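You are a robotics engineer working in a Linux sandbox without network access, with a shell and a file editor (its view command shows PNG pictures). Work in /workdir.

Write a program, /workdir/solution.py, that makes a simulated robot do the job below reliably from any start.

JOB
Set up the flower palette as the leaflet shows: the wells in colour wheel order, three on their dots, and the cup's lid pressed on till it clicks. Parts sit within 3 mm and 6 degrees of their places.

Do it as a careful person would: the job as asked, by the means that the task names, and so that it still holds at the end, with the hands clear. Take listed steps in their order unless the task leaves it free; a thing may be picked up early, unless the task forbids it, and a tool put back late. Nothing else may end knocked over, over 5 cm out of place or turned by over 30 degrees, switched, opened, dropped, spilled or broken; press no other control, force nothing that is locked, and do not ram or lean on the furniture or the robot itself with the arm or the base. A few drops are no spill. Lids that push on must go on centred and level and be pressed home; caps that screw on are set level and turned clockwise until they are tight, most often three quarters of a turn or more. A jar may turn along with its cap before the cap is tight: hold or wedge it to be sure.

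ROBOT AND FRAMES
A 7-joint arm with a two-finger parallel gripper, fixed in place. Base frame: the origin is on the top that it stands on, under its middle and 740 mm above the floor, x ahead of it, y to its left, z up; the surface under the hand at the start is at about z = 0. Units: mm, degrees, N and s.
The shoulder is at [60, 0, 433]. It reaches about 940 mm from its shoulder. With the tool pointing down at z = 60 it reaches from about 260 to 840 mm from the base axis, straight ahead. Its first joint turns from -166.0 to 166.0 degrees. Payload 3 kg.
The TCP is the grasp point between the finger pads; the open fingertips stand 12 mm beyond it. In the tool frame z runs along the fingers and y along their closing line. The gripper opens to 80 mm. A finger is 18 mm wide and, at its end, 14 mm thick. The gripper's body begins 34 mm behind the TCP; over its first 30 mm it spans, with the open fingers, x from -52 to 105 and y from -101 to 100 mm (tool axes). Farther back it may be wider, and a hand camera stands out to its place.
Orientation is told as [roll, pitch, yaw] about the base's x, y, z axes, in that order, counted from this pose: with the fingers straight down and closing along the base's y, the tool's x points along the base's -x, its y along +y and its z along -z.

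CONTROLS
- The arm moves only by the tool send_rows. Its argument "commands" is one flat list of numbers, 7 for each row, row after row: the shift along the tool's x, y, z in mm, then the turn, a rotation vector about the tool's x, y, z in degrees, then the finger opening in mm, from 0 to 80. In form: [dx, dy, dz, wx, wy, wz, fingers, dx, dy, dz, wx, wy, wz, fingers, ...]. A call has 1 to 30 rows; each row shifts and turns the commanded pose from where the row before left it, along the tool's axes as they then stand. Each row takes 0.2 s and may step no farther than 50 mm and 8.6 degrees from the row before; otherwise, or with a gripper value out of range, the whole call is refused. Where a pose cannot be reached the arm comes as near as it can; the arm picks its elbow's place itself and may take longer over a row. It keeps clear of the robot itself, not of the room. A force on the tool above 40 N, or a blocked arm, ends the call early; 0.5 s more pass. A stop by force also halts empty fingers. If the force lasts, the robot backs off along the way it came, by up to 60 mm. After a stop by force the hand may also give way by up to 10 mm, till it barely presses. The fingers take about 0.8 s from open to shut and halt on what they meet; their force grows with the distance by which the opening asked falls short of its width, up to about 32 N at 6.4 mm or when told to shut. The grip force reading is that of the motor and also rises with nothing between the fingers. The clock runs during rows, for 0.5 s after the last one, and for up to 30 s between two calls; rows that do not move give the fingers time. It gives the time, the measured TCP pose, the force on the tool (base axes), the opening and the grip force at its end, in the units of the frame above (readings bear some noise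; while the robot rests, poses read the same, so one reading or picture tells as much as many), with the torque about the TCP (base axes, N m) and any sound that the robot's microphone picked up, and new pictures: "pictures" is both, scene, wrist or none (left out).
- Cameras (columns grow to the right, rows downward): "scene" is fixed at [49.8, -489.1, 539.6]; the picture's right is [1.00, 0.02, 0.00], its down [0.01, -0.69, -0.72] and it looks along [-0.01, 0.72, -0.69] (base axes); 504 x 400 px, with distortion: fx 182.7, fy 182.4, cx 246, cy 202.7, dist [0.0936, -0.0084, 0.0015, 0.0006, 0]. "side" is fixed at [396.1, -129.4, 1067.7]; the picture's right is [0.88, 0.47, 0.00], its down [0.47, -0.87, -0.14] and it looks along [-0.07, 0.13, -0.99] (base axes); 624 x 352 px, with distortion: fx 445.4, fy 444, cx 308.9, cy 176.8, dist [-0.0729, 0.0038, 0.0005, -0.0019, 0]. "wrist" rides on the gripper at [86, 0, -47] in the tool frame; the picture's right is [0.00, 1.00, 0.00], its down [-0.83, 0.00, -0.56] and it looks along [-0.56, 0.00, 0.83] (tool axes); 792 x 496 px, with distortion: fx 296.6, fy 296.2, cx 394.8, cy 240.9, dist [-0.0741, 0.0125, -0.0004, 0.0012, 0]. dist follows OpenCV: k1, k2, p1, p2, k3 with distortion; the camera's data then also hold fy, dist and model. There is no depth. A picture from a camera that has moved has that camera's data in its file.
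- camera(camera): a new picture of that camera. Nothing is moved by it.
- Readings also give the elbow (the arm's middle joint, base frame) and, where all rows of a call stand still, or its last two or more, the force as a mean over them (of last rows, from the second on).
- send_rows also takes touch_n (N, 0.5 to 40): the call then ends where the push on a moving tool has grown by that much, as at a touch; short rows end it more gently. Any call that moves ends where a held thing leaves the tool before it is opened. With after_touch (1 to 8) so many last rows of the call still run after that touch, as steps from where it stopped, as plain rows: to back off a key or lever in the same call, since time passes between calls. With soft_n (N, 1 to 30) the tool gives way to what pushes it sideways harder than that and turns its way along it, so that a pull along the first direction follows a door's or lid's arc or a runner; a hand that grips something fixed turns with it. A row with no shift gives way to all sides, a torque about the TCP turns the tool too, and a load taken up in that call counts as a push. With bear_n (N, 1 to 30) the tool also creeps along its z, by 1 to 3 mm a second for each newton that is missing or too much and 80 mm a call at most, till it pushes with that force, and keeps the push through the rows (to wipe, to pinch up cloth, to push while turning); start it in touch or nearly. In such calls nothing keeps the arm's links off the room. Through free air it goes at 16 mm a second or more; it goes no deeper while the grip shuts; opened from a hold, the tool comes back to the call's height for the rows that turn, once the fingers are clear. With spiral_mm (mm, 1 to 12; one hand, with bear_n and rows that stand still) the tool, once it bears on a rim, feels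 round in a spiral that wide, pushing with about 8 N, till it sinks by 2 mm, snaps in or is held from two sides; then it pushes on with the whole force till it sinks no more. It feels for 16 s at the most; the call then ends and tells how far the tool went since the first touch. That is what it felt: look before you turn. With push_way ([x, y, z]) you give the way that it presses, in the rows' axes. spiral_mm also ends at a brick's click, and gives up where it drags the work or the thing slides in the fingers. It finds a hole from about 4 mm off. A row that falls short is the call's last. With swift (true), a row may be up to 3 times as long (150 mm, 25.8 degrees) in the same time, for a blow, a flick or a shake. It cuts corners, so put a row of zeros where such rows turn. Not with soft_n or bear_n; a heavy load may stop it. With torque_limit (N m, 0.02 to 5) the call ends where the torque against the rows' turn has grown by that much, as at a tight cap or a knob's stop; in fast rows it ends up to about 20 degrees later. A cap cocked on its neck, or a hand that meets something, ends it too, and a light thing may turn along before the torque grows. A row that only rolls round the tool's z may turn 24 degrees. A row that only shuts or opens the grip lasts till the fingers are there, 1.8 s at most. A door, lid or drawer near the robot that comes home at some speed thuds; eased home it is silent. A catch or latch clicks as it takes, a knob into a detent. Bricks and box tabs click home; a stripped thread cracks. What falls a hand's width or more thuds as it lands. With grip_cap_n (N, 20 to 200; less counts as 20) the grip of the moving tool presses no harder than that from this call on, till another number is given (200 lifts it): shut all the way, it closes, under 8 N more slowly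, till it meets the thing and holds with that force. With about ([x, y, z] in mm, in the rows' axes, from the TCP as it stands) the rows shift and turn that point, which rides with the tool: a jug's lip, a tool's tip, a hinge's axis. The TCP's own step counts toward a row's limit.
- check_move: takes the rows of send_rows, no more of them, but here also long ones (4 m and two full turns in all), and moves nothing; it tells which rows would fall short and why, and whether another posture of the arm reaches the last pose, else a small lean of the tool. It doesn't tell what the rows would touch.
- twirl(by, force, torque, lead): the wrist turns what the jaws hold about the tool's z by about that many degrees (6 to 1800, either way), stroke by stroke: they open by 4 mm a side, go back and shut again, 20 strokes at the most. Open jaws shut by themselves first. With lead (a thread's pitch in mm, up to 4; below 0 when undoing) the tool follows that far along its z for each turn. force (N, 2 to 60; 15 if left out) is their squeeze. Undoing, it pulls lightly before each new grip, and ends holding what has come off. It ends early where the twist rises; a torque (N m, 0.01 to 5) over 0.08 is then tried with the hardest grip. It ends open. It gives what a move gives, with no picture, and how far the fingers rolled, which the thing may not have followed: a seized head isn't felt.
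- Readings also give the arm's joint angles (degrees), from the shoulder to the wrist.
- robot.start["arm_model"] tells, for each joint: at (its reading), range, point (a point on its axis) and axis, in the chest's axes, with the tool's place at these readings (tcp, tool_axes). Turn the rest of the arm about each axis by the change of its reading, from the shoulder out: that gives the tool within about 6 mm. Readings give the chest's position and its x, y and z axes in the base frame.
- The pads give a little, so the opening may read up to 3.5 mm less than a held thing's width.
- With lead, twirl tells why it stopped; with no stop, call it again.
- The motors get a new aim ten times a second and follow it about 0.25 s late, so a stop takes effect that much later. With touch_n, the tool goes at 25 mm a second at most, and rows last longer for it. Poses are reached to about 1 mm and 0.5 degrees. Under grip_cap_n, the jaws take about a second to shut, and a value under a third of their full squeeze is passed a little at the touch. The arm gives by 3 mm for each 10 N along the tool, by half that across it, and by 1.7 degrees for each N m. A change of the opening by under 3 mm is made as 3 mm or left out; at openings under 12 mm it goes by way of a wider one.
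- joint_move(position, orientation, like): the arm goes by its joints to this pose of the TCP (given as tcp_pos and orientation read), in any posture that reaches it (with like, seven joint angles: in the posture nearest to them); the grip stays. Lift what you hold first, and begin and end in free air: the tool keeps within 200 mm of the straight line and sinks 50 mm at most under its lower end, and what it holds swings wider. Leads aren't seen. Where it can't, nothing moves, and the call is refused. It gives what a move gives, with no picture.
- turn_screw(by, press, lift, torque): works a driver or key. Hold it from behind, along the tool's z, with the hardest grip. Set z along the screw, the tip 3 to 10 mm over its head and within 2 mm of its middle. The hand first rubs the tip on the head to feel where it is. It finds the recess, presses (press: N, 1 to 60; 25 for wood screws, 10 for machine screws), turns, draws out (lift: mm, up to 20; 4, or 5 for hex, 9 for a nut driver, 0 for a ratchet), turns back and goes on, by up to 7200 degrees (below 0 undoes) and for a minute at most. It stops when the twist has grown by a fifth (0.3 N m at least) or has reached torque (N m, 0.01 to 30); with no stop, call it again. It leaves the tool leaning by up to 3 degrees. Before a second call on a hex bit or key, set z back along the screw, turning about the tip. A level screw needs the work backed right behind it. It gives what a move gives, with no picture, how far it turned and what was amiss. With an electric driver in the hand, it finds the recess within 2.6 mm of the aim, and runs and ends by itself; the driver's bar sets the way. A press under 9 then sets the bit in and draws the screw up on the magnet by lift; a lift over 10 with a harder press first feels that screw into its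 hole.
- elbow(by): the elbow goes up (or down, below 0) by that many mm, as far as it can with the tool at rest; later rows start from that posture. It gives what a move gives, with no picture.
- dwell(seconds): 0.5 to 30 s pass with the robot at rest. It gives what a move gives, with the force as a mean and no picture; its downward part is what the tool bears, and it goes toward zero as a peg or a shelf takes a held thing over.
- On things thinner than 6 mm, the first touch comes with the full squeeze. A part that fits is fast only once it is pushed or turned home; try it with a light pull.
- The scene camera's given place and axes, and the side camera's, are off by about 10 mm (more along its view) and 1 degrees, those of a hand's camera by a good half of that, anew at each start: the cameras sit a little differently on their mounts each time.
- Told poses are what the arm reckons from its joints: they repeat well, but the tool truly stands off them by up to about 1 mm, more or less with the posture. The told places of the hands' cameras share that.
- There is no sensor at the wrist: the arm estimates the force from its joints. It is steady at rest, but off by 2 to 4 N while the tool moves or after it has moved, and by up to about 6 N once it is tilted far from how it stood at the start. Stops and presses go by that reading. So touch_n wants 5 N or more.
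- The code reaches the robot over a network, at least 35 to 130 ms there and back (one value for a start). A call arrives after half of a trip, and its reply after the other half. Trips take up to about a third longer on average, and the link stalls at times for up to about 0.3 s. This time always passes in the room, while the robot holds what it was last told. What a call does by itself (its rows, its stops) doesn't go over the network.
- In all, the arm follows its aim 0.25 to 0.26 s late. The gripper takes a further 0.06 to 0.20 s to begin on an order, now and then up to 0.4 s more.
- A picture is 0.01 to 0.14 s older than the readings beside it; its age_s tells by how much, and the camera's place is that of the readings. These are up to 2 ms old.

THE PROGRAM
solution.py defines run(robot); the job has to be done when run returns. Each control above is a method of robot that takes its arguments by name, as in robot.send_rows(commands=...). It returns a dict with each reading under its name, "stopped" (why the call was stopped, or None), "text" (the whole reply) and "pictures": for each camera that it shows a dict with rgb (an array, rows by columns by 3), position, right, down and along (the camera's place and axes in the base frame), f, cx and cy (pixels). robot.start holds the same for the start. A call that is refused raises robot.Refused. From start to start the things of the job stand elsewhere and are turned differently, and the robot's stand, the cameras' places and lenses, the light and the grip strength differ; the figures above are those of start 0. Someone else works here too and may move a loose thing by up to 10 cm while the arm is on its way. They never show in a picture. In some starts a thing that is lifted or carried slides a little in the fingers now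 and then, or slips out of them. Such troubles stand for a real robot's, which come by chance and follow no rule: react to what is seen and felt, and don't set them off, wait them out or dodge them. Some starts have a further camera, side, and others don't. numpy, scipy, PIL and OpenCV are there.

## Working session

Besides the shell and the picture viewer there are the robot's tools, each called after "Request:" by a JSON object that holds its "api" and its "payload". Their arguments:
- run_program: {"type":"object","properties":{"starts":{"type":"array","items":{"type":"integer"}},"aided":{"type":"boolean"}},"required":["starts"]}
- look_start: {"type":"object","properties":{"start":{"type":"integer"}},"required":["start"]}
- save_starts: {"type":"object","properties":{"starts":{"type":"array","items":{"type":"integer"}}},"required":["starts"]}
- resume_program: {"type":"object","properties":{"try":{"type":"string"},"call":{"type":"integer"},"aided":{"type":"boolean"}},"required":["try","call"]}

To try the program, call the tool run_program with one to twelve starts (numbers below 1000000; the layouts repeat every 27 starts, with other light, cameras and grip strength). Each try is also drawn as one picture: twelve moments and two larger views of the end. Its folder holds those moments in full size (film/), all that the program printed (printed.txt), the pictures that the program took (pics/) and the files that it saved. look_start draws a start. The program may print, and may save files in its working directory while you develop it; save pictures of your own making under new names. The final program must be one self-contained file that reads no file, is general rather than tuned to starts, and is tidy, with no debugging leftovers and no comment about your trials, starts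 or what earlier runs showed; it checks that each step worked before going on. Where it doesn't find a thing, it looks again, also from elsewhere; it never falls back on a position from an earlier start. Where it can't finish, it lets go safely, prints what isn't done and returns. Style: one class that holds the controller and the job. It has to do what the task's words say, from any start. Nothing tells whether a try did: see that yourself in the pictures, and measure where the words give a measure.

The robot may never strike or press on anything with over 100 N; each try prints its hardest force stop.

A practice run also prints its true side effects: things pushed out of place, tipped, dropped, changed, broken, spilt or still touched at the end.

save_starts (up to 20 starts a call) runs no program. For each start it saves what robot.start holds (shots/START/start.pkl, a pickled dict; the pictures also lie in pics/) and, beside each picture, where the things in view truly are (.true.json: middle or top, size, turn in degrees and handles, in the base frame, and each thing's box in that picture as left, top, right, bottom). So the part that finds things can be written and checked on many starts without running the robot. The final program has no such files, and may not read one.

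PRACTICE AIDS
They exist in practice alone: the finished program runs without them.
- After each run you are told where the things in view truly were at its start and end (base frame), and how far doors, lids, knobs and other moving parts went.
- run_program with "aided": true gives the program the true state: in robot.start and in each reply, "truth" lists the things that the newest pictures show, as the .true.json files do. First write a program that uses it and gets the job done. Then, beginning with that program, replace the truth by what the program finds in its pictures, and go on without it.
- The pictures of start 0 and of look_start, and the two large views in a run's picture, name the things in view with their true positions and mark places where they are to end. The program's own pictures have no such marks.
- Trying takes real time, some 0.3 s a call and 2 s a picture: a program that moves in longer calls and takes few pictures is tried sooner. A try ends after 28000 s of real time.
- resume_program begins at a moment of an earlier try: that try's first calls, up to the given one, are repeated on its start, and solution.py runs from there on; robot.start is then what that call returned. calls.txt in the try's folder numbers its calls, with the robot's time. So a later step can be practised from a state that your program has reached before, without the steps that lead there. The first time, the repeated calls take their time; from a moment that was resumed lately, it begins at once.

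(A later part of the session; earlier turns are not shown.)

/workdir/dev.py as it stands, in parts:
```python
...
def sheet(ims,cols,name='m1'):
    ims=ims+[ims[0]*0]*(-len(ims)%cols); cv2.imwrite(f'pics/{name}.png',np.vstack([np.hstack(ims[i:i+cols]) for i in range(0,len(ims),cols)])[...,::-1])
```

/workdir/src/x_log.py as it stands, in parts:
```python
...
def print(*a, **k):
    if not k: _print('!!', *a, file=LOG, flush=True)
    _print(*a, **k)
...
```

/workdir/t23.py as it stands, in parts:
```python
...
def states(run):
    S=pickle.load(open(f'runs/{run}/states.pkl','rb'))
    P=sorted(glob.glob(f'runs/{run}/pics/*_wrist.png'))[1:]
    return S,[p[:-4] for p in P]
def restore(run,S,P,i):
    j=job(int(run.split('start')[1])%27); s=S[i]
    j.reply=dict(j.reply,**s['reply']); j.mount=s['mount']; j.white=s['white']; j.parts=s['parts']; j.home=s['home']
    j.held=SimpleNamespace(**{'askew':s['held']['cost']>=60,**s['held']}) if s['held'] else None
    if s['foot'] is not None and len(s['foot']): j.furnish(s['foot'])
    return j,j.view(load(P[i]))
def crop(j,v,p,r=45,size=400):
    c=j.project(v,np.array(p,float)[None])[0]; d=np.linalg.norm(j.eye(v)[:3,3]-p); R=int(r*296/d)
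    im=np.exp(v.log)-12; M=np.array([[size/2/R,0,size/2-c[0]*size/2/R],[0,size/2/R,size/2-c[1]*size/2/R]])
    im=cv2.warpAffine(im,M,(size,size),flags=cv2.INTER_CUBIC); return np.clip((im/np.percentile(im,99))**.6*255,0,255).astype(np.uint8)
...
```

Request:
{"api": "run_program", "payload": {"starts": [21,12,48,46,37,31,42,44], "aided": true}}

```text
start 21: the program ran to its end; ended at 654 s after 466 calls; force stops 0; side effects: none; picture: runs/029_start21/film.png
truly, at the start (base frame, mm): palette base middle [291.0, 320.0, 10.0], turned -95.0 degrees; yellow well middle [300.0, 605.0, 14.0], turned -102.0 degrees; amber well middle [181.0, 2.0, 14.0], turned -89.0 degrees; orange well middle [214.0, 567.0, 14.0], turned -1.0 degrees; red well middle [386.0, 531.0, 14.0], turned -91.0 degrees; rose well middle [300.0, 679.0, 14.0], turned -79.0 degrees; plum well middle [386.0, 679.0, 14.0], turned -92.0 degrees; violet well middle [183.0, -72.0, 14.0], turned -79.0 degrees; ultramarine well middle [214.0, 679.0, 14.0], turned -93.0 degrees; sky blue well middle [300.0, 531.0, 14.0], turned -81.0 degrees; teal well middle [179.0, 76.0, 14.0], turned -93.0 degrees; green well middle [95.0, 575.0, 10.0], turned -94.0 degrees; lime well middle [386.0, 605.0, 14.0], turned -95.0 degrees; round mixing dish middle [311.0, 58.0, 17.0], turned 91.0 degrees; dipper cup middle [274.0, -61.0, 27.0], turned 91.0 degrees; dipper lid middle [357.0, -59.0, 17.0], turned 91.0 degrees
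truly, at the end (base frame, mm): palette base middle [291.0, 320.0, 10.0], turned -95.0 degrees; yellow well middle [384.0, 311.0, 24.0], turned -95.0 degrees; amber well middle [367.0, 266.0, 24.0], turned -126.0 degrees; orange well middle [329.0, 235.0, 24.0], turned -155.0 degrees; red well middle [282.0, 226.0, 24.0], turned 175.0 degrees; rose well middle [237.0, 243.0, 24.0], turned 145.0 degrees; plum well middle [206.0, 281.0, 24.0], turned 115.0 degrees; violet well middle [198.0, 329.0, 24.0], turned 84.0 degrees; ultramarine well middle [215.0, 374.0, 24.0], turned 55.0 degrees; sky blue well middle [252.0, 405.0, 24.0], turned 25.0 degrees; teal well middle [299.0, 414.0, 24.0], turned -6.0 degrees; green well middle [345.0, 396.0, 24.0], turned -35.0 degrees; lime well middle [375.0, 360.0, 24.0], turned -65.0 degrees; round mixing dish middle [291.0, 320.0, 27.0], turned 146.0 degrees; dipper cup middle [291.0, 320.0, 41.0], turned 175.0 degrees; dipper lid middle [291.0, 320.0, 70.0], turned 146.0 degrees
A step didn't work: the red well slipped out of the fingers.
The palette is set up.
t 654.0 calls 466

start 12: the program ran to its end; ended at 868 s after 646 calls; force stops 0; side effects: none; picture: runs/029_start12/film.png
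truly, at the start (base frame, mm): palette base middle [361.0, -60.0, 10.0], turned -133.0 degrees; yellow well middle [569.0, 145.0, 14.0], turned -147.0 degrees; amber well middle [52.0, -223.0, 14.0], turned -128.0 degrees; orange well middle [483.0, 218.0, 14.0], turned 116.0 degrees; red well middle [578.0, 32.0, 14.0], turned -136.0 degrees; rose well middle [622.0, 197.0, 14.0], turned -124.0 degrees; plum well middle [682.0, 136.0, 14.0], turned -137.0 degrees; violet well middle [7.0, -281.0, 14.0], turned -118.0 degrees; ultramarine well middle [561.0, 258.0, 14.0], turned -138.0 degrees; sky blue well middle [517.0, 93.0, 14.0], turned -126.0 degrees; teal well middle [98.0, -164.0, 14.0], turned -132.0 degrees; green well middle [378.0, 216.0, 10.0], turned -13.0 degrees; lime well middle [630.0, 84.0, 14.0], turned -140.0 degrees; round mixing dish middle [188.0, -262.0, 17.0], turned 52.0 degrees; dipper cup middle [83.0, -331.0, 27.0], turned 52.0 degrees; dipper lid middle [149.0, -382.0, 17.0], turned 52.0 degrees
truly, at the end (base frame, mm): palette base middle [360.0, -60.0, 10.0], turned -133.0 degrees; yellow well middle [429.0, -124.0, 24.0], turned -133.0 degrees; amber well middle [388.0, -149.0, 24.0], turned -163.0 degrees; orange well middle [339.0, -152.0, 24.0], turned 167.0 degrees; red well middle [296.0, -128.0, 24.0], turned 137.0 degrees; rose well middle [270.0, -87.0, 24.0], turned 107.0 degrees; plum well middle [268.0, -38.0, 24.0], turned 77.0 degrees; violet well middle [292.0, 4.0, 24.0], turned 47.0 degrees; ultramarine well middle [334.0, 30.0, 24.0], turned 16.0 degrees; sky blue well middle [382.0, 32.0, 24.0], turned -14.0 degrees; teal well middle [425.0, 9.0, 24.0], turned -43.0 degrees; green well middle [450.0,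 -33.0, 24.0], turned -73.0 degrees; lime well middle [379.0, 215.0, 10.0], turned -57.0 degrees; round mixing dish middle [361.0, -60.0, 27.0], turned 99.0 degrees; dipper cup middle [361.0, -60.0, 41.0], turned 129.0 degrees; dipper lid middle [361.0, -60.0, 70.0], turned 129.0 degrees
A step didn't work: the red well was not where it had been.
A step didn't work: the lime well slipped out of the fingers.
A step didn't work: the lime well was not where it had been.
A step didn't work: the lime well has slid in the fingers.
A step didn't work: the fingers met something above the lime well.
A step didn't work: the fingers met something above the lime well.
A step didn't work: the fingers met something above the lime well.
A step didn't work: the fingers met something above the lime well.
A step didn't work: the fingers met something above the lime well.
A step didn't work: the fingers met something above the lime well.
A step didn't work: the fingers met something above the lime well.
A step didn't work: the fingers met something above the lime well.
A step didn't work: the fingers met something above the lime well.
A step didn't work: the fingers met something above the lime well.
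A step didn't work: the fingers met something above the lime well.
A step didn't work: the fingers met something above the lime well.
A step didn't work: the fingers met something above the lime well.
A step didn't work: the fingers met something above the lime well.
A step didn't work: the fingers met something above the lime well.
A step didn't work: the fingers met something above the lime well.
A step didn't work: the fingers met something above the lime well.
A step didn't work: the fingers met something above the lime well.
Not in place: lime well.
t 868.4 calls 646

start 48: the program ran to its end; ended at 739 s after 522 calls; force stops 0; side effects: none; picture: runs/029_start48/film.png
truly, at the start (base frame, mm): palette base middle [291.0, 320.0, 10.0], turned -95.0 degrees; yellow well middle [300.0, 605.0, 14.0], turned -102.0 degrees; amber well middle [181.0, 2.0, 14.0], turned -89.0 degrees; orange well middle [214.0, 567.0, 14.0], turned -1.0 degrees; red well middle [386.0, 531.0, 14.0], turned -91.0 degrees; rose well middle [300.0, 679.0, 14.0], turned -79.0 degrees; plum well middle [386.0, 679.0, 14.0], turned -92.0 degrees; violet well middle [183.0, -72.0, 14.0], turned -79.0 degrees; ultramarine well middle [214.0, 679.0, 14.0], turned -93.0 degrees; sky blue well middle [300.0, 531.0, 14.0], turned -81.0 degrees; teal well middle [179.0, 76.0, 14.0], turned -93.0 degrees; green well middle [95.0, 575.0, 10.0], turned -94.0 degrees; lime well middle [386.0, 605.0, 14.0], turned -95.0 degrees; round mixing dish middle [311.0, 58.0, 17.0], turned 91.0 degrees; dipper cup middle [274.0, -61.0, 27.0], turned 91.0 degrees; dipper lid middle [357.0, -59.0, 17.0], turned 91.0 degrees
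truly, at the end (base frame, mm): palette base middle [291.0, 320.0, 10.0], turned -95.0 degrees; yellow well middle [384.0, 311.0, 24.0], turned -95.0 degrees; amber well middle [367.0, 267.0, 24.0], turned -125.0 degrees; orange well middle [330.0, 235.0, 24.0], turned -155.0 degrees; red well middle [282.0, 227.0, 24.0], turned 175.0 degrees; rose well middle [236.0, 244.0, 24.0], turned 145.0 degrees; plum well middle [205.0, 281.0, 24.0], turned 115.0 degrees; violet well middle [198.0, 329.0, 24.0], turned 85.0 degrees; ultramarine well middle [215.0, 374.0, 24.0], turned 55.0 degrees; sky blue well middle [251.0, 405.0, 24.0], turned 25.0 degrees; teal well middle [300.0, 413.0, 24.0], turned -6.0 degrees; green well middle [344.0, 397.0, 24.0], turned -35.0 degrees; lime well middle [376.0, 360.0, 24.0], turned -65.0 degrees; round mixing dish middle [291.0, 321.0, 27.0], turned 116.0 degrees; dipper cup middle [291.0, 321.0, 41.0], turned 175.0 degrees; dipper lid middle [291.0, 321.0, 70.0], turned 146.0 degrees
A step didn't work: the yellow well was not where it had been.
The palette is set up.
t 738.9 calls 522

start 46: the program ran to its end; ended at 553 s after 406 calls; force stops 0; side effects: none; picture: runs/029_start46/film.png
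truly, at the start (base frame, mm): palette base middle [220.0, -194.0, 10.0], turned -133.0 degrees; yellow well middle [428.0, 4.0, 14.0], turned -147.0 degrees; amber well middle [-84.0, -325.0, 14.0], turned -131.0 degrees; orange well middle [277.0, 147.0, 10.0], turned -81.0 degrees; red well middle [436.0, -110.0, 14.0], turned -136.0 degrees; rose well middle [480.0, 56.0, 14.0], turned -124.0 degrees; plum well middle [541.0, -5.0, 14.0], turned -137.0 degrees; violet well middle [-132.0, -381.0, 14.0], turned -121.0 degrees; ultramarine well middle [419.0, 117.0, 14.0], turned -138.0 degrees; sky blue well middle [375.0, -49.0, 14.0], turned -126.0 degrees; teal well middle [-35.0, -269.0, 14.0], turned -135.0 degrees; green well middle [315.0, 12.0, 14.0], turned -127.0 degrees; lime well middle [489.0, -57.0, 14.0], turned -140.0 degrees; round mixing dish middle [50.0, -371.0, 17.0], turned 49.0 degrees; dipper cup middle [-58.0, -434.0, 27.0], turned 49.0 degrees; dipper lid middle [5.0, -488.0, 17.0], turned 49.0 degrees
truly, at the end (base frame, mm): palette base middle [236.0, -219.0, 10.0], turned -134.0 degrees; yellow well middle [305.0, -284.0, 24.0], turned -133.0 degrees; amber well middle [262.0, -309.0, 24.0], turned -164.0 degrees; orange well middle [214.0, -310.0, 24.0], turned 166.0 degrees; red well middle [171.0, -288.0, 24.0], turned 136.0 degrees; rose well middle [147.0, -246.0, 24.0], turned 107.0 degrees; plum well middle [145.0, -198.0, 24.0], turned 77.0 degrees; violet well middle [168.0, -155.0, 24.0], turned 47.0 degrees; ultramarine well middle [210.0, -130.0, 24.0], turned 17.0 degrees; sky blue well middle [258.0, -129.0, 24.0], turned -13.0 degrees; teal well middle [301.0, -151.0, 24.0], turned -42.0 degrees; green well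 middle [326.0, -193.0, 24.0], turned -73.0 degrees; lime well middle [327.0, -241.0, 24.0], turned -104.0 degrees; round mixing dish middle [236.0, -220.0, 27.0], turned 95.0 degrees; dipper cup middle [236.0, -221.0, 41.0], turned 96.0 degrees; dipper lid middle [236.0, -221.0, 70.0], turned 155.0 degrees
The palette is set up.
t 552.9 calls 406

start 37: the program ran to its end; ended at 946 s after 564 calls; force stops 0; side effects: none; picture: runs/029_start37/film.png
truly, at the start (base frame, mm): palette base middle [291.0, 159.0, 10.0], turned -91.0 degrees; yellow well middle [296.0, 457.0, 14.0], turned -105.0 degrees; amber well middle [191.0, -123.0, 14.0], turned -91.0 degrees; orange well middle [95.0, 434.0, 10.0], turned 146.0 degrees; red well middle [378.0, 378.0, 14.0], turned -94.0 degrees; rose well middle [301.0, 530.0, 14.0], turned -82.0 degrees; plum well middle [386.0, 525.0, 14.0], turned -95.0 degrees; violet well middle [190.0, -197.0, 14.0], turned -81.0 degrees; ultramarine well middle [215.0, 535.0, 14.0], turned -96.0 degrees; sky blue well middle [292.0, 383.0, 14.0], turned -84.0 degrees; teal well middle [193.0, -49.0, 14.0], turned -95.0 degrees; green well middle [211.0, 442.0, 14.0], turned -168.0 degrees; lime well middle [382.0, 452.0, 14.0], turned -98.0 degrees; round mixing dish middle [324.0, -74.0, 17.0], turned 89.0 degrees; dipper cup middle [281.0, -191.0, 27.0], turned 89.0 degrees; dipper lid middle [364.0, -193.0, 17.0], turned 89.0 degrees
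truly, at the end (base frame, mm): palette base middle [305.0, 160.0, 10.0], turned -91.0 degrees; yellow well middle [400.0, 157.0, 24.0], turned -91.0 degrees; amber well middle [385.0, 111.0, 24.0], turned -121.0 degrees; orange well middle [351.0, 76.0, 24.0], turned -151.0 degrees; red well middle [303.0, 65.0, 24.0], turned 179.0 degrees; rose well middle [256.0, 79.0, 24.0], turned 148.0 degrees; plum well middle [222.0, 114.0, 24.0], turned 119.0 degrees; violet well middle [211.0, 162.0, 24.0], turned 89.0 degrees; ultramarine well middle [224.0, 209.0, 24.0], turned 58.0 degrees; sky blue well middle [260.0, 241.0, 24.0], turned 29.0 degrees; teal well middle [308.0, 253.0, 24.0], turned -1.0 degrees; green well middle [354.0, 240.0, 24.0], turned -31.0 degrees; lime well middle [388.0, 205.0, 24.0], turned -61.0 degrees; round mixing dish middle [304.0, 160.0, 27.0], turned 118.0 degrees; dipper cup middle [174.0, -139.0, 26.0], turned -39.0 degrees; dipper lid middle [364.0, -193.0, 17.0], turned 89.0 degrees
A step didn't work: the green well slipped out of the fingers.
A step didn't work: the cup slipped out of the fingers.
A step didn't work: the cup was not where it had been.
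Not in place: cup, lid.
t 946.3 calls 564

start 31: the program ran to its end; ended at 598 s after 425 calls; force stops 0; side effects: none; picture: runs/029_start31/film.png
truly, at the start (base frame, mm): palette base middle [280.0, 120.0, 10.0], turned -90.0 degrees; yellow well middle [300.0, 405.0, 14.0], turned -102.0 degrees; amber well middle [172.0, -180.0, 14.0], turned -97.0 degrees; orange well middle [214.0, 360.0, 14.0], turned 151.0 degrees; red well middle [386.0, 331.0, 14.0], turned -91.0 degrees; rose well middle [300.0, 479.0, 14.0], turned -79.0 degrees; plum well middle [386.0, 479.0, 14.0], turned -92.0 degrees; violet well middle [163.0, -253.0, 14.0], turned -87.0 degrees; ultramarine well middle [214.0, 479.0, 14.0], turned -93.0 degrees; sky blue well middle [300.0, 331.0, 14.0], turned -81.0 degrees; teal well middle [181.0, -106.0, 14.0], turned -101.0 degrees; green well middle [108.0, 379.0, 10.0], turned -107.0 degrees; lime well middle [386.0, 405.0, 14.0], turned -95.0 degrees; round mixing dish middle [308.0, -144.0, 17.0], turned 83.0 degrees; dipper cup middle [254.0, -256.0, 27.0], turned 83.0 degrees; dipper lid middle [336.0, -267.0, 17.0], turned 83.0 degrees
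truly, at the end (base frame, mm): palette base middle [307.0, 120.0, 10.0], turned -90.0 degrees; yellow well middle [400.0, 120.0, 24.0], turned -90.0 degrees; amber well middle [387.0, 73.0, 24.0], turned -120.0 degrees; orange well middle [353.0, 39.0, 24.0], turned -150.0 degrees; red well middle [307.0, 26.0, 24.0], turned 179.0 degrees; rose well middle [260.0, 38.0, 24.0], turned 150.0 degrees; plum well middle [225.0, 73.0, 24.0], turned 120.0 degrees; violet well middle [212.0, 120.0, 24.0], turned 90.0 degrees; ultramarine well middle [225.0, 168.0, 24.0], turned 60.0 degrees; sky blue well middle [260.0, 201.0, 24.0], turned 31.0 degrees; teal well middle [307.0, 214.0, 24.0], turned 0.0 degrees; green well middle [354.0, 202.0, 24.0], turned -30.0 degrees; lime well middle [387.0, 167.0, 24.0], turned -60.0 degrees; round mixing dish middle [307.0, 120.0, 27.0], turned 143.0 degrees; dipper cup middle [307.0, 120.0, 41.0], turned 173.0 degrees; dipper lid middle [307.0, 120.0, 70.0], turned -157.0 degrees
The palette is set up.
t 597.7 calls 425

start 42: the program ran to its end; ended at 519 s after 384 calls; force stops 0; side effects: none; picture: runs/029_start42/film.png
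truly, at the start (base frame, mm): palette base middle [292.0, -114.0, 10.0], turned -134.0 degrees; yellow well middle [499.0, 74.0, 14.0], turned -147.0 degrees; amber well middle [-7.0, -270.0, 14.0], turned -135.0 degrees; orange well middle [404.0, 212.0, 10.0], turned -139.0 degrees; red well middle [507.0, -39.0, 14.0], turned -136.0 degrees; rose well middle [551.0, 126.0, 14.0], turned -124.0 degrees; plum well middle [612.0, 66.0, 14.0], turned -137.0 degrees; violet well middle [-60.0, -323.0, 14.0], turned -125.0 degrees; ultramarine well middle [490.0, 187.0, 14.0], turned -138.0 degrees; sky blue well middle [446.0, 22.0, 14.0], turned -126.0 degrees; teal well middle [45.0, -218.0, 14.0], turned -139.0 degrees; green well middle [448.0, 137.0, 14.0], turned -97.0 degrees; lime well middle [559.0, 13.0, 14.0], turned -140.0 degrees; round mixing dish middle [122.0, -327.0, 17.0], turned 45.0 degrees; dipper cup middle [10.0, -381.0, 27.0], turned 45.0 degrees; dipper lid middle [69.0, -440.0, 17.0], turned 45.0 degrees
truly, at the end (base frame, mm): palette base middle [310.0, -114.0, 10.0], turned -134.0 degrees; yellow well middle [377.0, -179.0, 24.0], turned -134.0 degrees; amber well middle [335.0, -204.0, 24.0], turned -164.0 degrees; orange well middle [287.0, -205.0, 24.0], turned 166.0 degrees; red well middle [244.0, -182.0, 24.0], turned 136.0 degrees; rose well middle [219.0, -140.0, 24.0], turned 106.0 degrees; plum well middle [219.0, -91.0, 24.0], turned 76.0 degrees; violet well middle [243.0, -48.0, 24.0], turned 46.0 degrees; ultramarine well middle [284.0, -24.0, 24.0], turned 16.0 degrees; sky blue well middle [333.0, -24.0, 24.0], turned -14.0 degrees; teal well middle [376.0, -47.0, 24.0], turned -44.0 degrees; green well middle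 [400.0, -88.0, 24.0], turned -74.0 degrees; lime well middle [400.0, -137.0, 24.0], turned -104.0 degrees; round mixing dish middle [310.0, -114.0, 27.0], turned 91.0 degrees; dipper cup middle [311.0, -115.0, 41.0], turned 120.0 degrees; dipper lid middle [311.0, -115.0, 70.0], turned 180.0 degrees
The palette is set up.
t 519.0 calls 384

start 44: the program ran to its end; ended at 548 s after 404 calls; force stops 1, the hardest at 40 N; side effects: none; picture: runs/029_start44/film.png
truly, at the start (base frame, mm): palette base middle [280.0, -126.0, 10.0], turned -134.0 degrees; yellow well middle [499.0, 74.0, 14.0], turned -147.0 degrees; amber well middle [-12.0, -298.0, 14.0], turned -123.0 degrees; orange well middle [405.0, 237.0, 10.0], turned 123.0 degrees; red well middle [507.0, -39.0, 14.0], turned -136.0 degrees; rose well middle [551.0, 126.0, 14.0], turned -124.0 degrees; plum well middle [612.0, 66.0, 14.0], turned -137.0 degrees; violet well middle [-51.0, -360.0, 14.0], turned -113.0 degrees; ultramarine well middle [490.0, 187.0, 14.0], turned -138.0 degrees; sky blue well middle [446.0, 22.0, 14.0], turned -126.0 degrees; teal well middle [28.0, -235.0, 14.0], turned -127.0 degrees; green well middle [310.0, 159.0, 10.0], turned 131.0 degrees; lime well middle [559.0, 13.0, 14.0], turned -140.0 degrees; round mixing dish middle [127.0, -325.0, 17.0], turned 57.0 degrees; dipper cup middle [29.0, -402.0, 27.0], turned 57.0 degrees; dipper lid middle [99.0, -447.0, 17.0], turned 57.0 degrees
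truly, at the end (base frame, mm): palette base middle [297.0, -141.0, 10.0], turned -134.0 degrees; yellow well middle [363.0, -206.0, 24.0], turned -135.0 degrees; amber well middle [322.0, -231.0, 24.0], turned -165.0 degrees; orange well middle [273.0, -231.0, 24.0], turned 165.0 degrees; red well middle [231.0, -209.0, 24.0], turned 136.0 degrees; rose well middle [206.0, -167.0, 24.0], turned 106.0 degrees; plum well middle [205.0, -118.0, 24.0], turned 76.0 degrees; violet well middle [229.0, -76.0, 24.0], turned 46.0 degrees; ultramarine well middle [272.0, -51.0, 24.0], turned 16.0 degrees; sky blue well middle [320.0, -50.0, 24.0], turned -14.0 degrees; teal well middle [363.0, -74.0, 24.0], turned -44.0 degrees; green well middle [387.0, -116.0, 24.0], turned -74.0 degrees; lime well middle [387.0, -164.0, 24.0], turned -104.0 degrees; round mixing dish middle [297.0, -141.0, 27.0], turned 103.0 degrees; dipper cup middle [296.0, -141.0, 41.0], turned 103.0 degrees; dipper lid middle [296.0, -141.0, 70.0], turned -167.0 degrees
A step didn't work: the sky blue well stands differently than it seemed.
The palette is set up.
t 548.1 calls 404
```

```bash
cd /workdir; awk '/PLAN lime/{f++} f>=1&&f<=4' runs/029_start12/log.txt | grep -v "match lime q0.[0-4].*err\|^  [0-9]* j" | cut -c1-150 | head -56; echo ----; awk '/PLAN cup/{f++} f>=1' runs/029_start37/log.txt | cut -c1-150 | head -32
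```

```text
PLAN lime [9.0 -0.0 19.5 180.0 0.0 0.0] cost 94  0.2s
  342 s t465.3 [459.4 -31.0 85.8] F [-0 2 -1] w48.3 q [-9 28 1 150 -16 2 -9]   
  345 s t468.8 [592.7 36.8 75.5] F [0 0 -0] w48.3 q [3 38 1 126 -1 16 72] {'pictures': 'wrist'}  
    match lime q0.72 d [0.1 -0.5 1.2 -0.2 0.0 0.2] tilt 0 err [1.6 -0.9 0.3 -0.3]
  346 s t470.6 [592.1 36.5 49.0] F [-0 2 -1] w48.3 q [3 43 1 124 -1 14 71] {'touch_n': 10}  
  347 s t471.3 [591.8 36.5 48.5] F [-0 1 -1] w48.3 q [3 43 1 124 -1 14 71] {'pictures': 'wrist'}  
    match lime q0.63 d [-0.1 0.1 0.1 -0.2 -0.2 0.2] tilt 0 err [1.7 -0.8 0.4 -0.5]
  348 s t472.1 [591.8 36.5 48.5] F [-0 1 -1] w48.3 q [3 43 0 124 -0 14 72]   
  349 s t474.1 [592.1 36.9 23.9] F [-1 3 -0] w48.3 q [4 47 0 122 -0 12 72] {'touch_n': 7}  
  350 s t475.3 [592.0 36.9 23.7] F [-1 3 -0] w31.1 q [4 47 0 122 -0 12 72]   
  351 s t477.1 [591.6 36.9 76.7] F [-1 0 -1] w0.0 q [4 38 0 126 0 16 71]  stopped in row 6: the held thing left the tool 
!! A step didn't work: the lime well slipped out of the fingers.
PLAN lime [9.0 -0.0 19.5 180.0 0.0 0.0] cost 56  0.1s
  352 s t478.6 [591.7 37.0 76.7] F [-0 0 -1] w48.3 q [4 38 0 126 0 16 71]   
  355 s t480.1 [591.7 37.0 76.7] F [-0 0 -1] w48.3 q [4 38 0 126 0 16 71] {'pictures': 'wrist'}  
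    spot lime [596.3 26.4 12.1 -75.0 -0.0 0.0] q0.42
  357 s t482.3 [589.1 43.7 206.9] F [-1 1 -1] w48.3 q [1 20 2 128 14 37 52] {'pictures': 'wrist'}  
    spot lime [597.2 25.3 8.3 -72.4 -0.0 0.0] q0.59
!! A step didn't work: the lime well was not where it had been.
PLAN lime [9.0 -0.0 19.5 180.0 0.0 0.0] cost 75  0.2s
  358 s t483.6 [589.1 43.7 206.9] F [-1 1 -1] w48.3 q [1 20 2 128 14 37 52]   
  361 s t485.7 [600.2 17.2 81.7] F [-1 2 -1] w48.3 q [4 38 -1 125 3 17 72] {'pictures': 'wrist'}  
    spot lime [596.7 26.5 11.9 -75.3 -0.0 -0.0] q0.41
  362 s t487.6 [599.5 16.0 55.4] F [0 2 -1] w48.3 q [4 42 -1 123 4 15 73] {'touch_n': 10}  
  363 s t488.3 [599.4 16.0 55.6] F [0 2 -1] w48.3 q [4 42 -1 123 4 15 73] {'pictures': 'wrist'}  
  364 s t489.2 [599.2 16.0 55.8] F [-2 1 -2] w48.3 q [4 42 -2 123 5 15 75]   
  365 s t491.1 [599.1 16.0 30.3] F [-1 1 -1] w48.3 q [4 46 -2 121 5 13 74] {'touch_n': 7}  
  366 s t492.1 [599.2 16.0 30.3] F [-1 1 -1] w31.6 q [4 46 -2 121 5 13 74]   
  367 s t493.9 [599.1 15.9 82.4] F [-1 1 -1] w31.6 q [4 38 -2 125 5 17 73]   
  368 s t494.6 [599.4 15.9 82.6] F [-1 1 -1] w31.6 q [4 38 -2 125 5 17 73] {'pictures': 'wrist'}  
    grip [11.8 -0.5 17.5 179.9 -15.0 0.3] true-in-hand [10.6 0.6 -10.6] tilt 12
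!! A step didn't work: the lime well has slid in the fingers.
  372 s t500.2 [389.8 221.2 42.4] F [-0 1 -1] w31.3 q [34 36 0 140 1 19 2] {'touch_n': 10}  
  373 s t501.3 [390.2 221.4 33.3] F [0 1 -1] w31.3 q [34 37 0 139 1 18 2] {'touch_n': 9}  
  374 s t504.3 [390.6 221.4 18.9] F [0 -0 -1] w31.3 q [33 40 0 138 1 17 2] {'touch_n': 6} stopped in row 12: touch 
  375 s t505.2 [390.4 221.6 18.9] F [-0 -0 -1] w37.3 q [34 40 0 138 1 17 2]   
  376 s t506.8 [390.5 221.5 69.9] F [-0 1 0] w37.3 q [33 31 0 142 0 22 2]   
  377 s t507.6 [390.4 221.5 70.1] F [-0 1 0] w37.3 q [33 31 0 142 0 22 2] {'pictures': 'wrist'}  
    match lime q0.72 d [-0.1 -0.7 -1.2 1.2 -0.1 -0.6] tilt 0 err [1.6 0.0 0.2 -0.5]
DOWN lime [380.6 215.0 0.2 32.5 -0.1 -0.6]
PLAN lime [9.0 -0.0 19.5 180.0 0.0 0.0] cost 44  0.1s
  378 s t508.7 [390.4 221.5 70.1] F [-0 1 0] w48.3 q [33 31 0 142 0 22 2]   
  381 s t511.0 [388.0 219.5 72.7] F [-1 1 -1] w48.3 q [34 30 -0 151 -0 -1 2] {'pictures': 'wrist'}  
    match lime q0.74 d [-0.0 0.2 0.1 0.0 -0.0 -0.1] tilt 0 err [1.5 0.2 0.3 -0.4]
  382 s t512.8 [388.3 220.1 44.6] F [-0 0 -2] w48.3 q [34 36 -0 148 -0 -4 2] {'touch_n': 10}  
  383 s t513.6 [388.3 220.1 44.8] F [-1 0 -2] w48.3 q [34 36 -0 148 -0 -4 2] {'pictures': 'wrist'}  
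    match lime q0.69 d [0.5 -0.0 -0.3 -0.0 0.0 -0.3] tilt 0 err [1.9 0.4 -0.0 -0.4]
  384 s t514.4 [388.3 220.1 44.8] F [-1 0 -2] w48.3 q [34 36 -0 148 -0 -4 2]   
  385 s t516.3 [388.4 220.0 26.3] F [-0 0 1] w48.3 q [35 40 -0 146 -0 -6 2] {'touch_n': 7} stopped in row 7: touch 
  386 s t517.1 [388.2 220.0 27.2] F [-1 1 0] w48.3 q [34 40 -0 146 -0 -6 2]   
  387 s t518.6 [387.9 219.9 73.0] F [-0 1 -2] w48.3 q [34 30 -0 151 -0 -1 2]   
  389 s t521.6 [408.6 264.3 198.2] F [-1 0 -2] w48.3 q [38 18 2 131 -11 57 -11] {'pictures': 'wrist'}  
    spot lime [380.4 215.3 -1.3 32.6 0.0 0.0] q0.74
!! A step didn't work: the fingers met something above the lime well.
----
PLAN cup [-2.1 0.0 42.4 0.0 -20.0 0.0] cost 124  0.8s
  385 s t541.4 [355.7 178.5 178.5] F [-1 -0 -2] w60.1 q [31 11 -2 147 6 49 4]   
  386 j t543.9 [281.1 -191.8 103.9] F [1 -0 -2] w60.1 q [-29 18 -9 159 0 23 -9]   
  388 s t545.1 [281.1 -191.8 103.9] F [0 -1 -2] w60.1 q [-29 18 -9 159 0 23 -8] {'pictures': 'wrist'}  
    match cup q0.67 d [-0.3 -0.8 2.5 -0.0 -0.6 0.0] tilt 0 err [-0.7 0.8 -0.4 -0.0]
  389 s t546.9 [282.1 -191.4 78.5] F [0 -1 1] w60.1 q [-30 24 -7 157 2 19 -9] {'touch_n': 10}  
  390 s t547.9 [282.0 -191.4 78.6] F [0 -1 1] w60.1 q [-30 24 -7 157 2 19 -9] {'pictures': 'wrist'}  
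    match cup q0.67 d [-0.1 -0.2 0.3 -0.0 -0.3 0.1] tilt 0 err [-0.5 0.9 -0.1 -0.0]
  391 s t548.8 [282.0 -191.4 78.6] F [0 -1 1] w60.1 q [-30 24 -7 157 2 19 -9]   
  392 s t551.2 [282.2 -191.6 46.6] F [-0 -1 -3] w60.1 q [-32 31 -6 154 3 14 -10] {'touch_n': 7}  
  393 s t552.7 [282.2 -191.6 46.6] F [-1 -1 -2] w43.1 q [-32 31 -6 154 3 14 -10]   
  394 s t554.8 [282.2 -191.3 107.5] F [1 -2 -1] w18.9 q [-29 18 -9 159 0 23 -8]  stopped in row 6: the held thing left the tool 
!! A step didn't work: the cup slipped out of the fingers.
PLAN cup [-2.1 0.0 42.4 0.0 -20.0 0.0] cost 91  0.8s
  395 s t557.0 [282.2 -191.3 107.4] F [1 -2 -1] w59.5 q [-29 18 -9 159 0 23 -8]   
  396 j t557.8 [282.2 -191.3 107.4] F [1 -2 -1] w59.5 q [-29 18 -9 159 0 23 -8]   
  398 s t558.8 [282.2 -191.3 107.4] F [1 -2 -1] w59.5 q [-29 18 -9 159 0 23 -8] {'pictures': 'wrist'}  
    match cup q0.00 d [3.6 1.5 -1.8 0.0 0.3 0.1] tilt 90 err [102.5 -50.6 7.2 0.0]
  399 j t561.1 [307.8 -238.6 198.4] F [-1 -2 0] w59.5 q [-41 7 -6 148 9 51 6]   
  400 s t561.9 [307.9 -238.5 198.2] F [-1 -2 1] w59.5 q [-41 7 -6 148 9 51 6] {'pictures': 'wrist'}  
    spot lid [364.1 -191.8 0.4 0.0 -0.0 -0.0] q0.79
  401 j t564.6 [365.4 -246.0 198.0] F [0 -2 -1] w59.5 q [-35 10 -10 144 30 48 25]   
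  402 s t565.5 [365.2 -245.9 198.1] F [0 -2 -1] w59.5 q [-35 10 -10 144 30 48 25] {'pictures': 'wrist'}  
  403 j t567.9 [335.6 -109.7 198.6] F [-1 -3 0] w59.5 q [-20 1 1 157 -6 49 -5]   
  404 s t568.7 [335.5 -110.0 198.5] F [-1 -2 1] w59.5 q [-20 1 0 157 -6 49 -5] {'pictures': 'wrist'}  
  405 j t571.8 [175.1 -244.5 198.4] F [1 -0 -1] w59.5 q [-64 -4 -8 164 21 45 16]   
  406 s t572.6 [175.4 -244.3 198.4] F [1 -0 -1] w59.5 q [-64 -4 -8 164 20 45 16] {'pictures': 'wrist'}  
  407 j t574.8 [290.4 -335.6 198.1] F [1 -0 -1] w59.5 q [-60 14 2 137 11 55 13]   
  408 s t575.6 [290.4 -335.6 198.1] F [-1 0 -0] w59.5 q [-60 14 2 137 11 55 13] {'pictures': 'wrist'}  
  409 j t577.8 [371.1 -152.9 200.7] F [-3 -1 0] w59.5 q [-43 5 15 151 6 46 10]   
  410 j t579.6 [435.8 19.4 202.1] F [0 -0 0] w59.5 q [-8 7 9 148 3 44 7]   
  411 j t581.7 [403.3 215.9 204.8] F [0 -1 -1] w59.5 q [38 8 -6 145 2 41 1]   
```

```bash
cd /workdir; python3 - <<'P' 2>/dev/null
exec(open('t23.py').read().split("if __name__")[0])
ims=[]
run='029_start12'; S,P=states(run)
I=[i for i,s in enumerate(S) if s['caller']=='sight' and 'lime well' in s['truth'] and abs(s['truth']['lime well']['centre'][0]-379)<4 and s['parts'].get('lime') is not None and not 'lime' in s['home'] and 'green' in s['home']]
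for i in (I[0],I[1],I[2]):
    j,v=restore(run,S,P,i); t=S[i]['truth']['lime well']; print(S[i]['n'],t['centre'],t['yaw'],t['tilt']); ims.append(crop(j,v,t['centre'],75,400))
run='029_start37'; S,P=states(run)
I=[i for i,s in enumerate(S) if 'dipper cup' in s['truth'] and s['truth']['dipper cup']['tilt']>20]
for i in I[:3]:
    j,v=restore(run,S,P,i); t=S[i]['truth']['dipper cup']; print(S[i]['n'],t); ims.append(crop(j,v,t['centre'],75,400))
sheet(ims,3)
P
```

```text
381 [379.0, 215.0, 10.0] -57.0 0
383 [379.0, 215.0, 10.0] -57.0 0
393 [379.0, 215.0, 10.0] -57.0 0
398 {'name': 'dipper cup', 'centre': [174.0, -139.0, 26.0], 'size': [44.0, 44.0, 46.0], 'yaw': -39.0, 'tilt': 90, 'foot_top_z': [-5.0, 56.0]}
400 {'name': 'dipper cup', 'centre': [174.0, -139.0, 26.0], 'size': [44.0, 44.0, 46.0], 'yaw': -39.0, 'tilt': 90, 'foot_top_z': [-5.0, 56.0]}
402 {'name': 'dipper cup', 'centre': [174.0, -139.0, 26.0], 'size': [44.0, 44.0, 46.0], 'yaw': -39.0, 'tilt': 90, 'foot_top_z': [-5.0, 56.0]}
```

View /workdir/pics/m1.png

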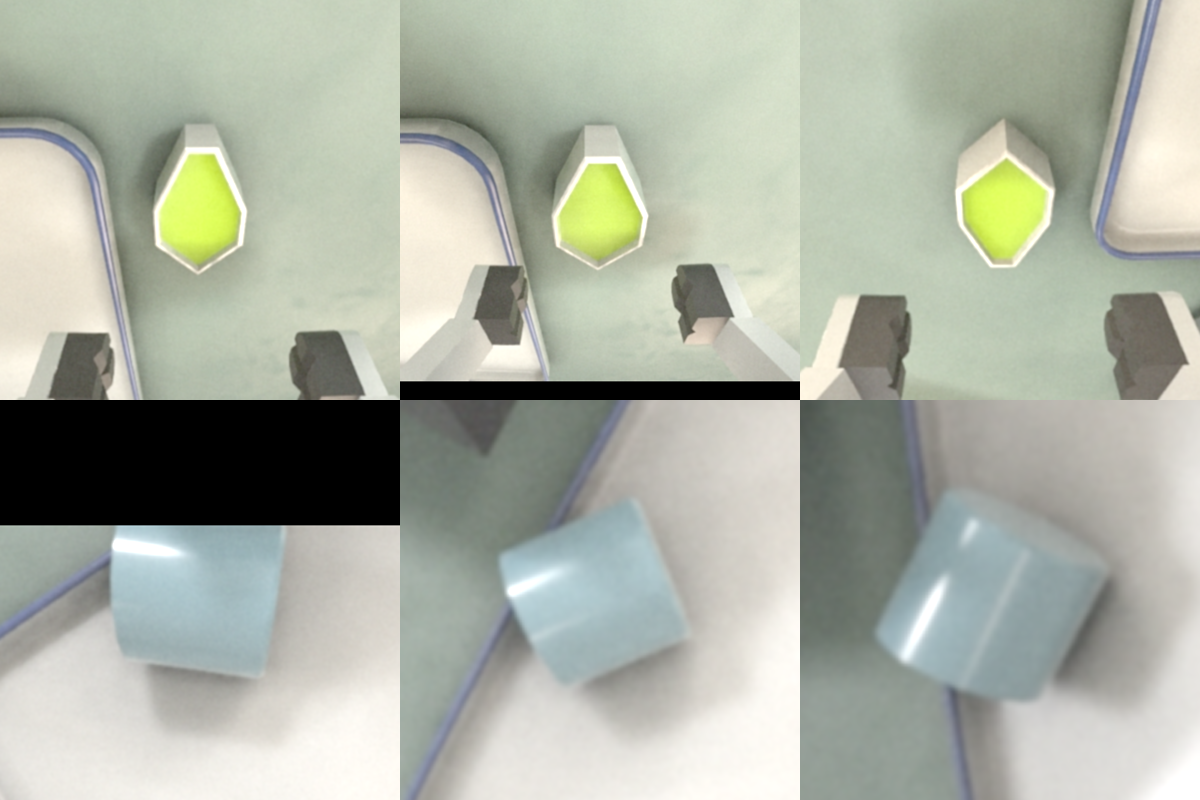

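```bash
cd /workdir && ls && wc -l src/*.py
```

```text
col.py
corr8.npy
dev.py
e1.py
e2.py
ed.py
explore.py
geo.py
kin.py
lay.py
lidx.py
log.txt
m8.npy
m_a.txt
m_b.txt
mk.sh
mock.py
mont.py
pics
runs
shots
sm.sh
solution.py
src
start0
t1.py
t10.py
t11.py
t12.py
t13.py
t14.py
t15.py
t16.py
t17.py
t18.py
t19.py
t2.py
t20.py
t21.py
t22.py
t23.py
t24.py
t25.py
t26.py
t27.py
t28.py
t29.py
t3.py
t30.py
t31.py
t32.py
t33.py
t34.py
t35.pkl
t35.py
t36.py
t37.py
t38.py
t39.py
t4.py
t40.py
t41.py
t42.py
t5.py
t6.py
t7.py
t8.py
t9.py
variants.py
  149 src/a_head.py
  301 src/b_motion.py
  278 src/c_vision.py
  545 src/d_job.py
   75 src/x_log.py
   11 src/x_push.py
 1359 total
```

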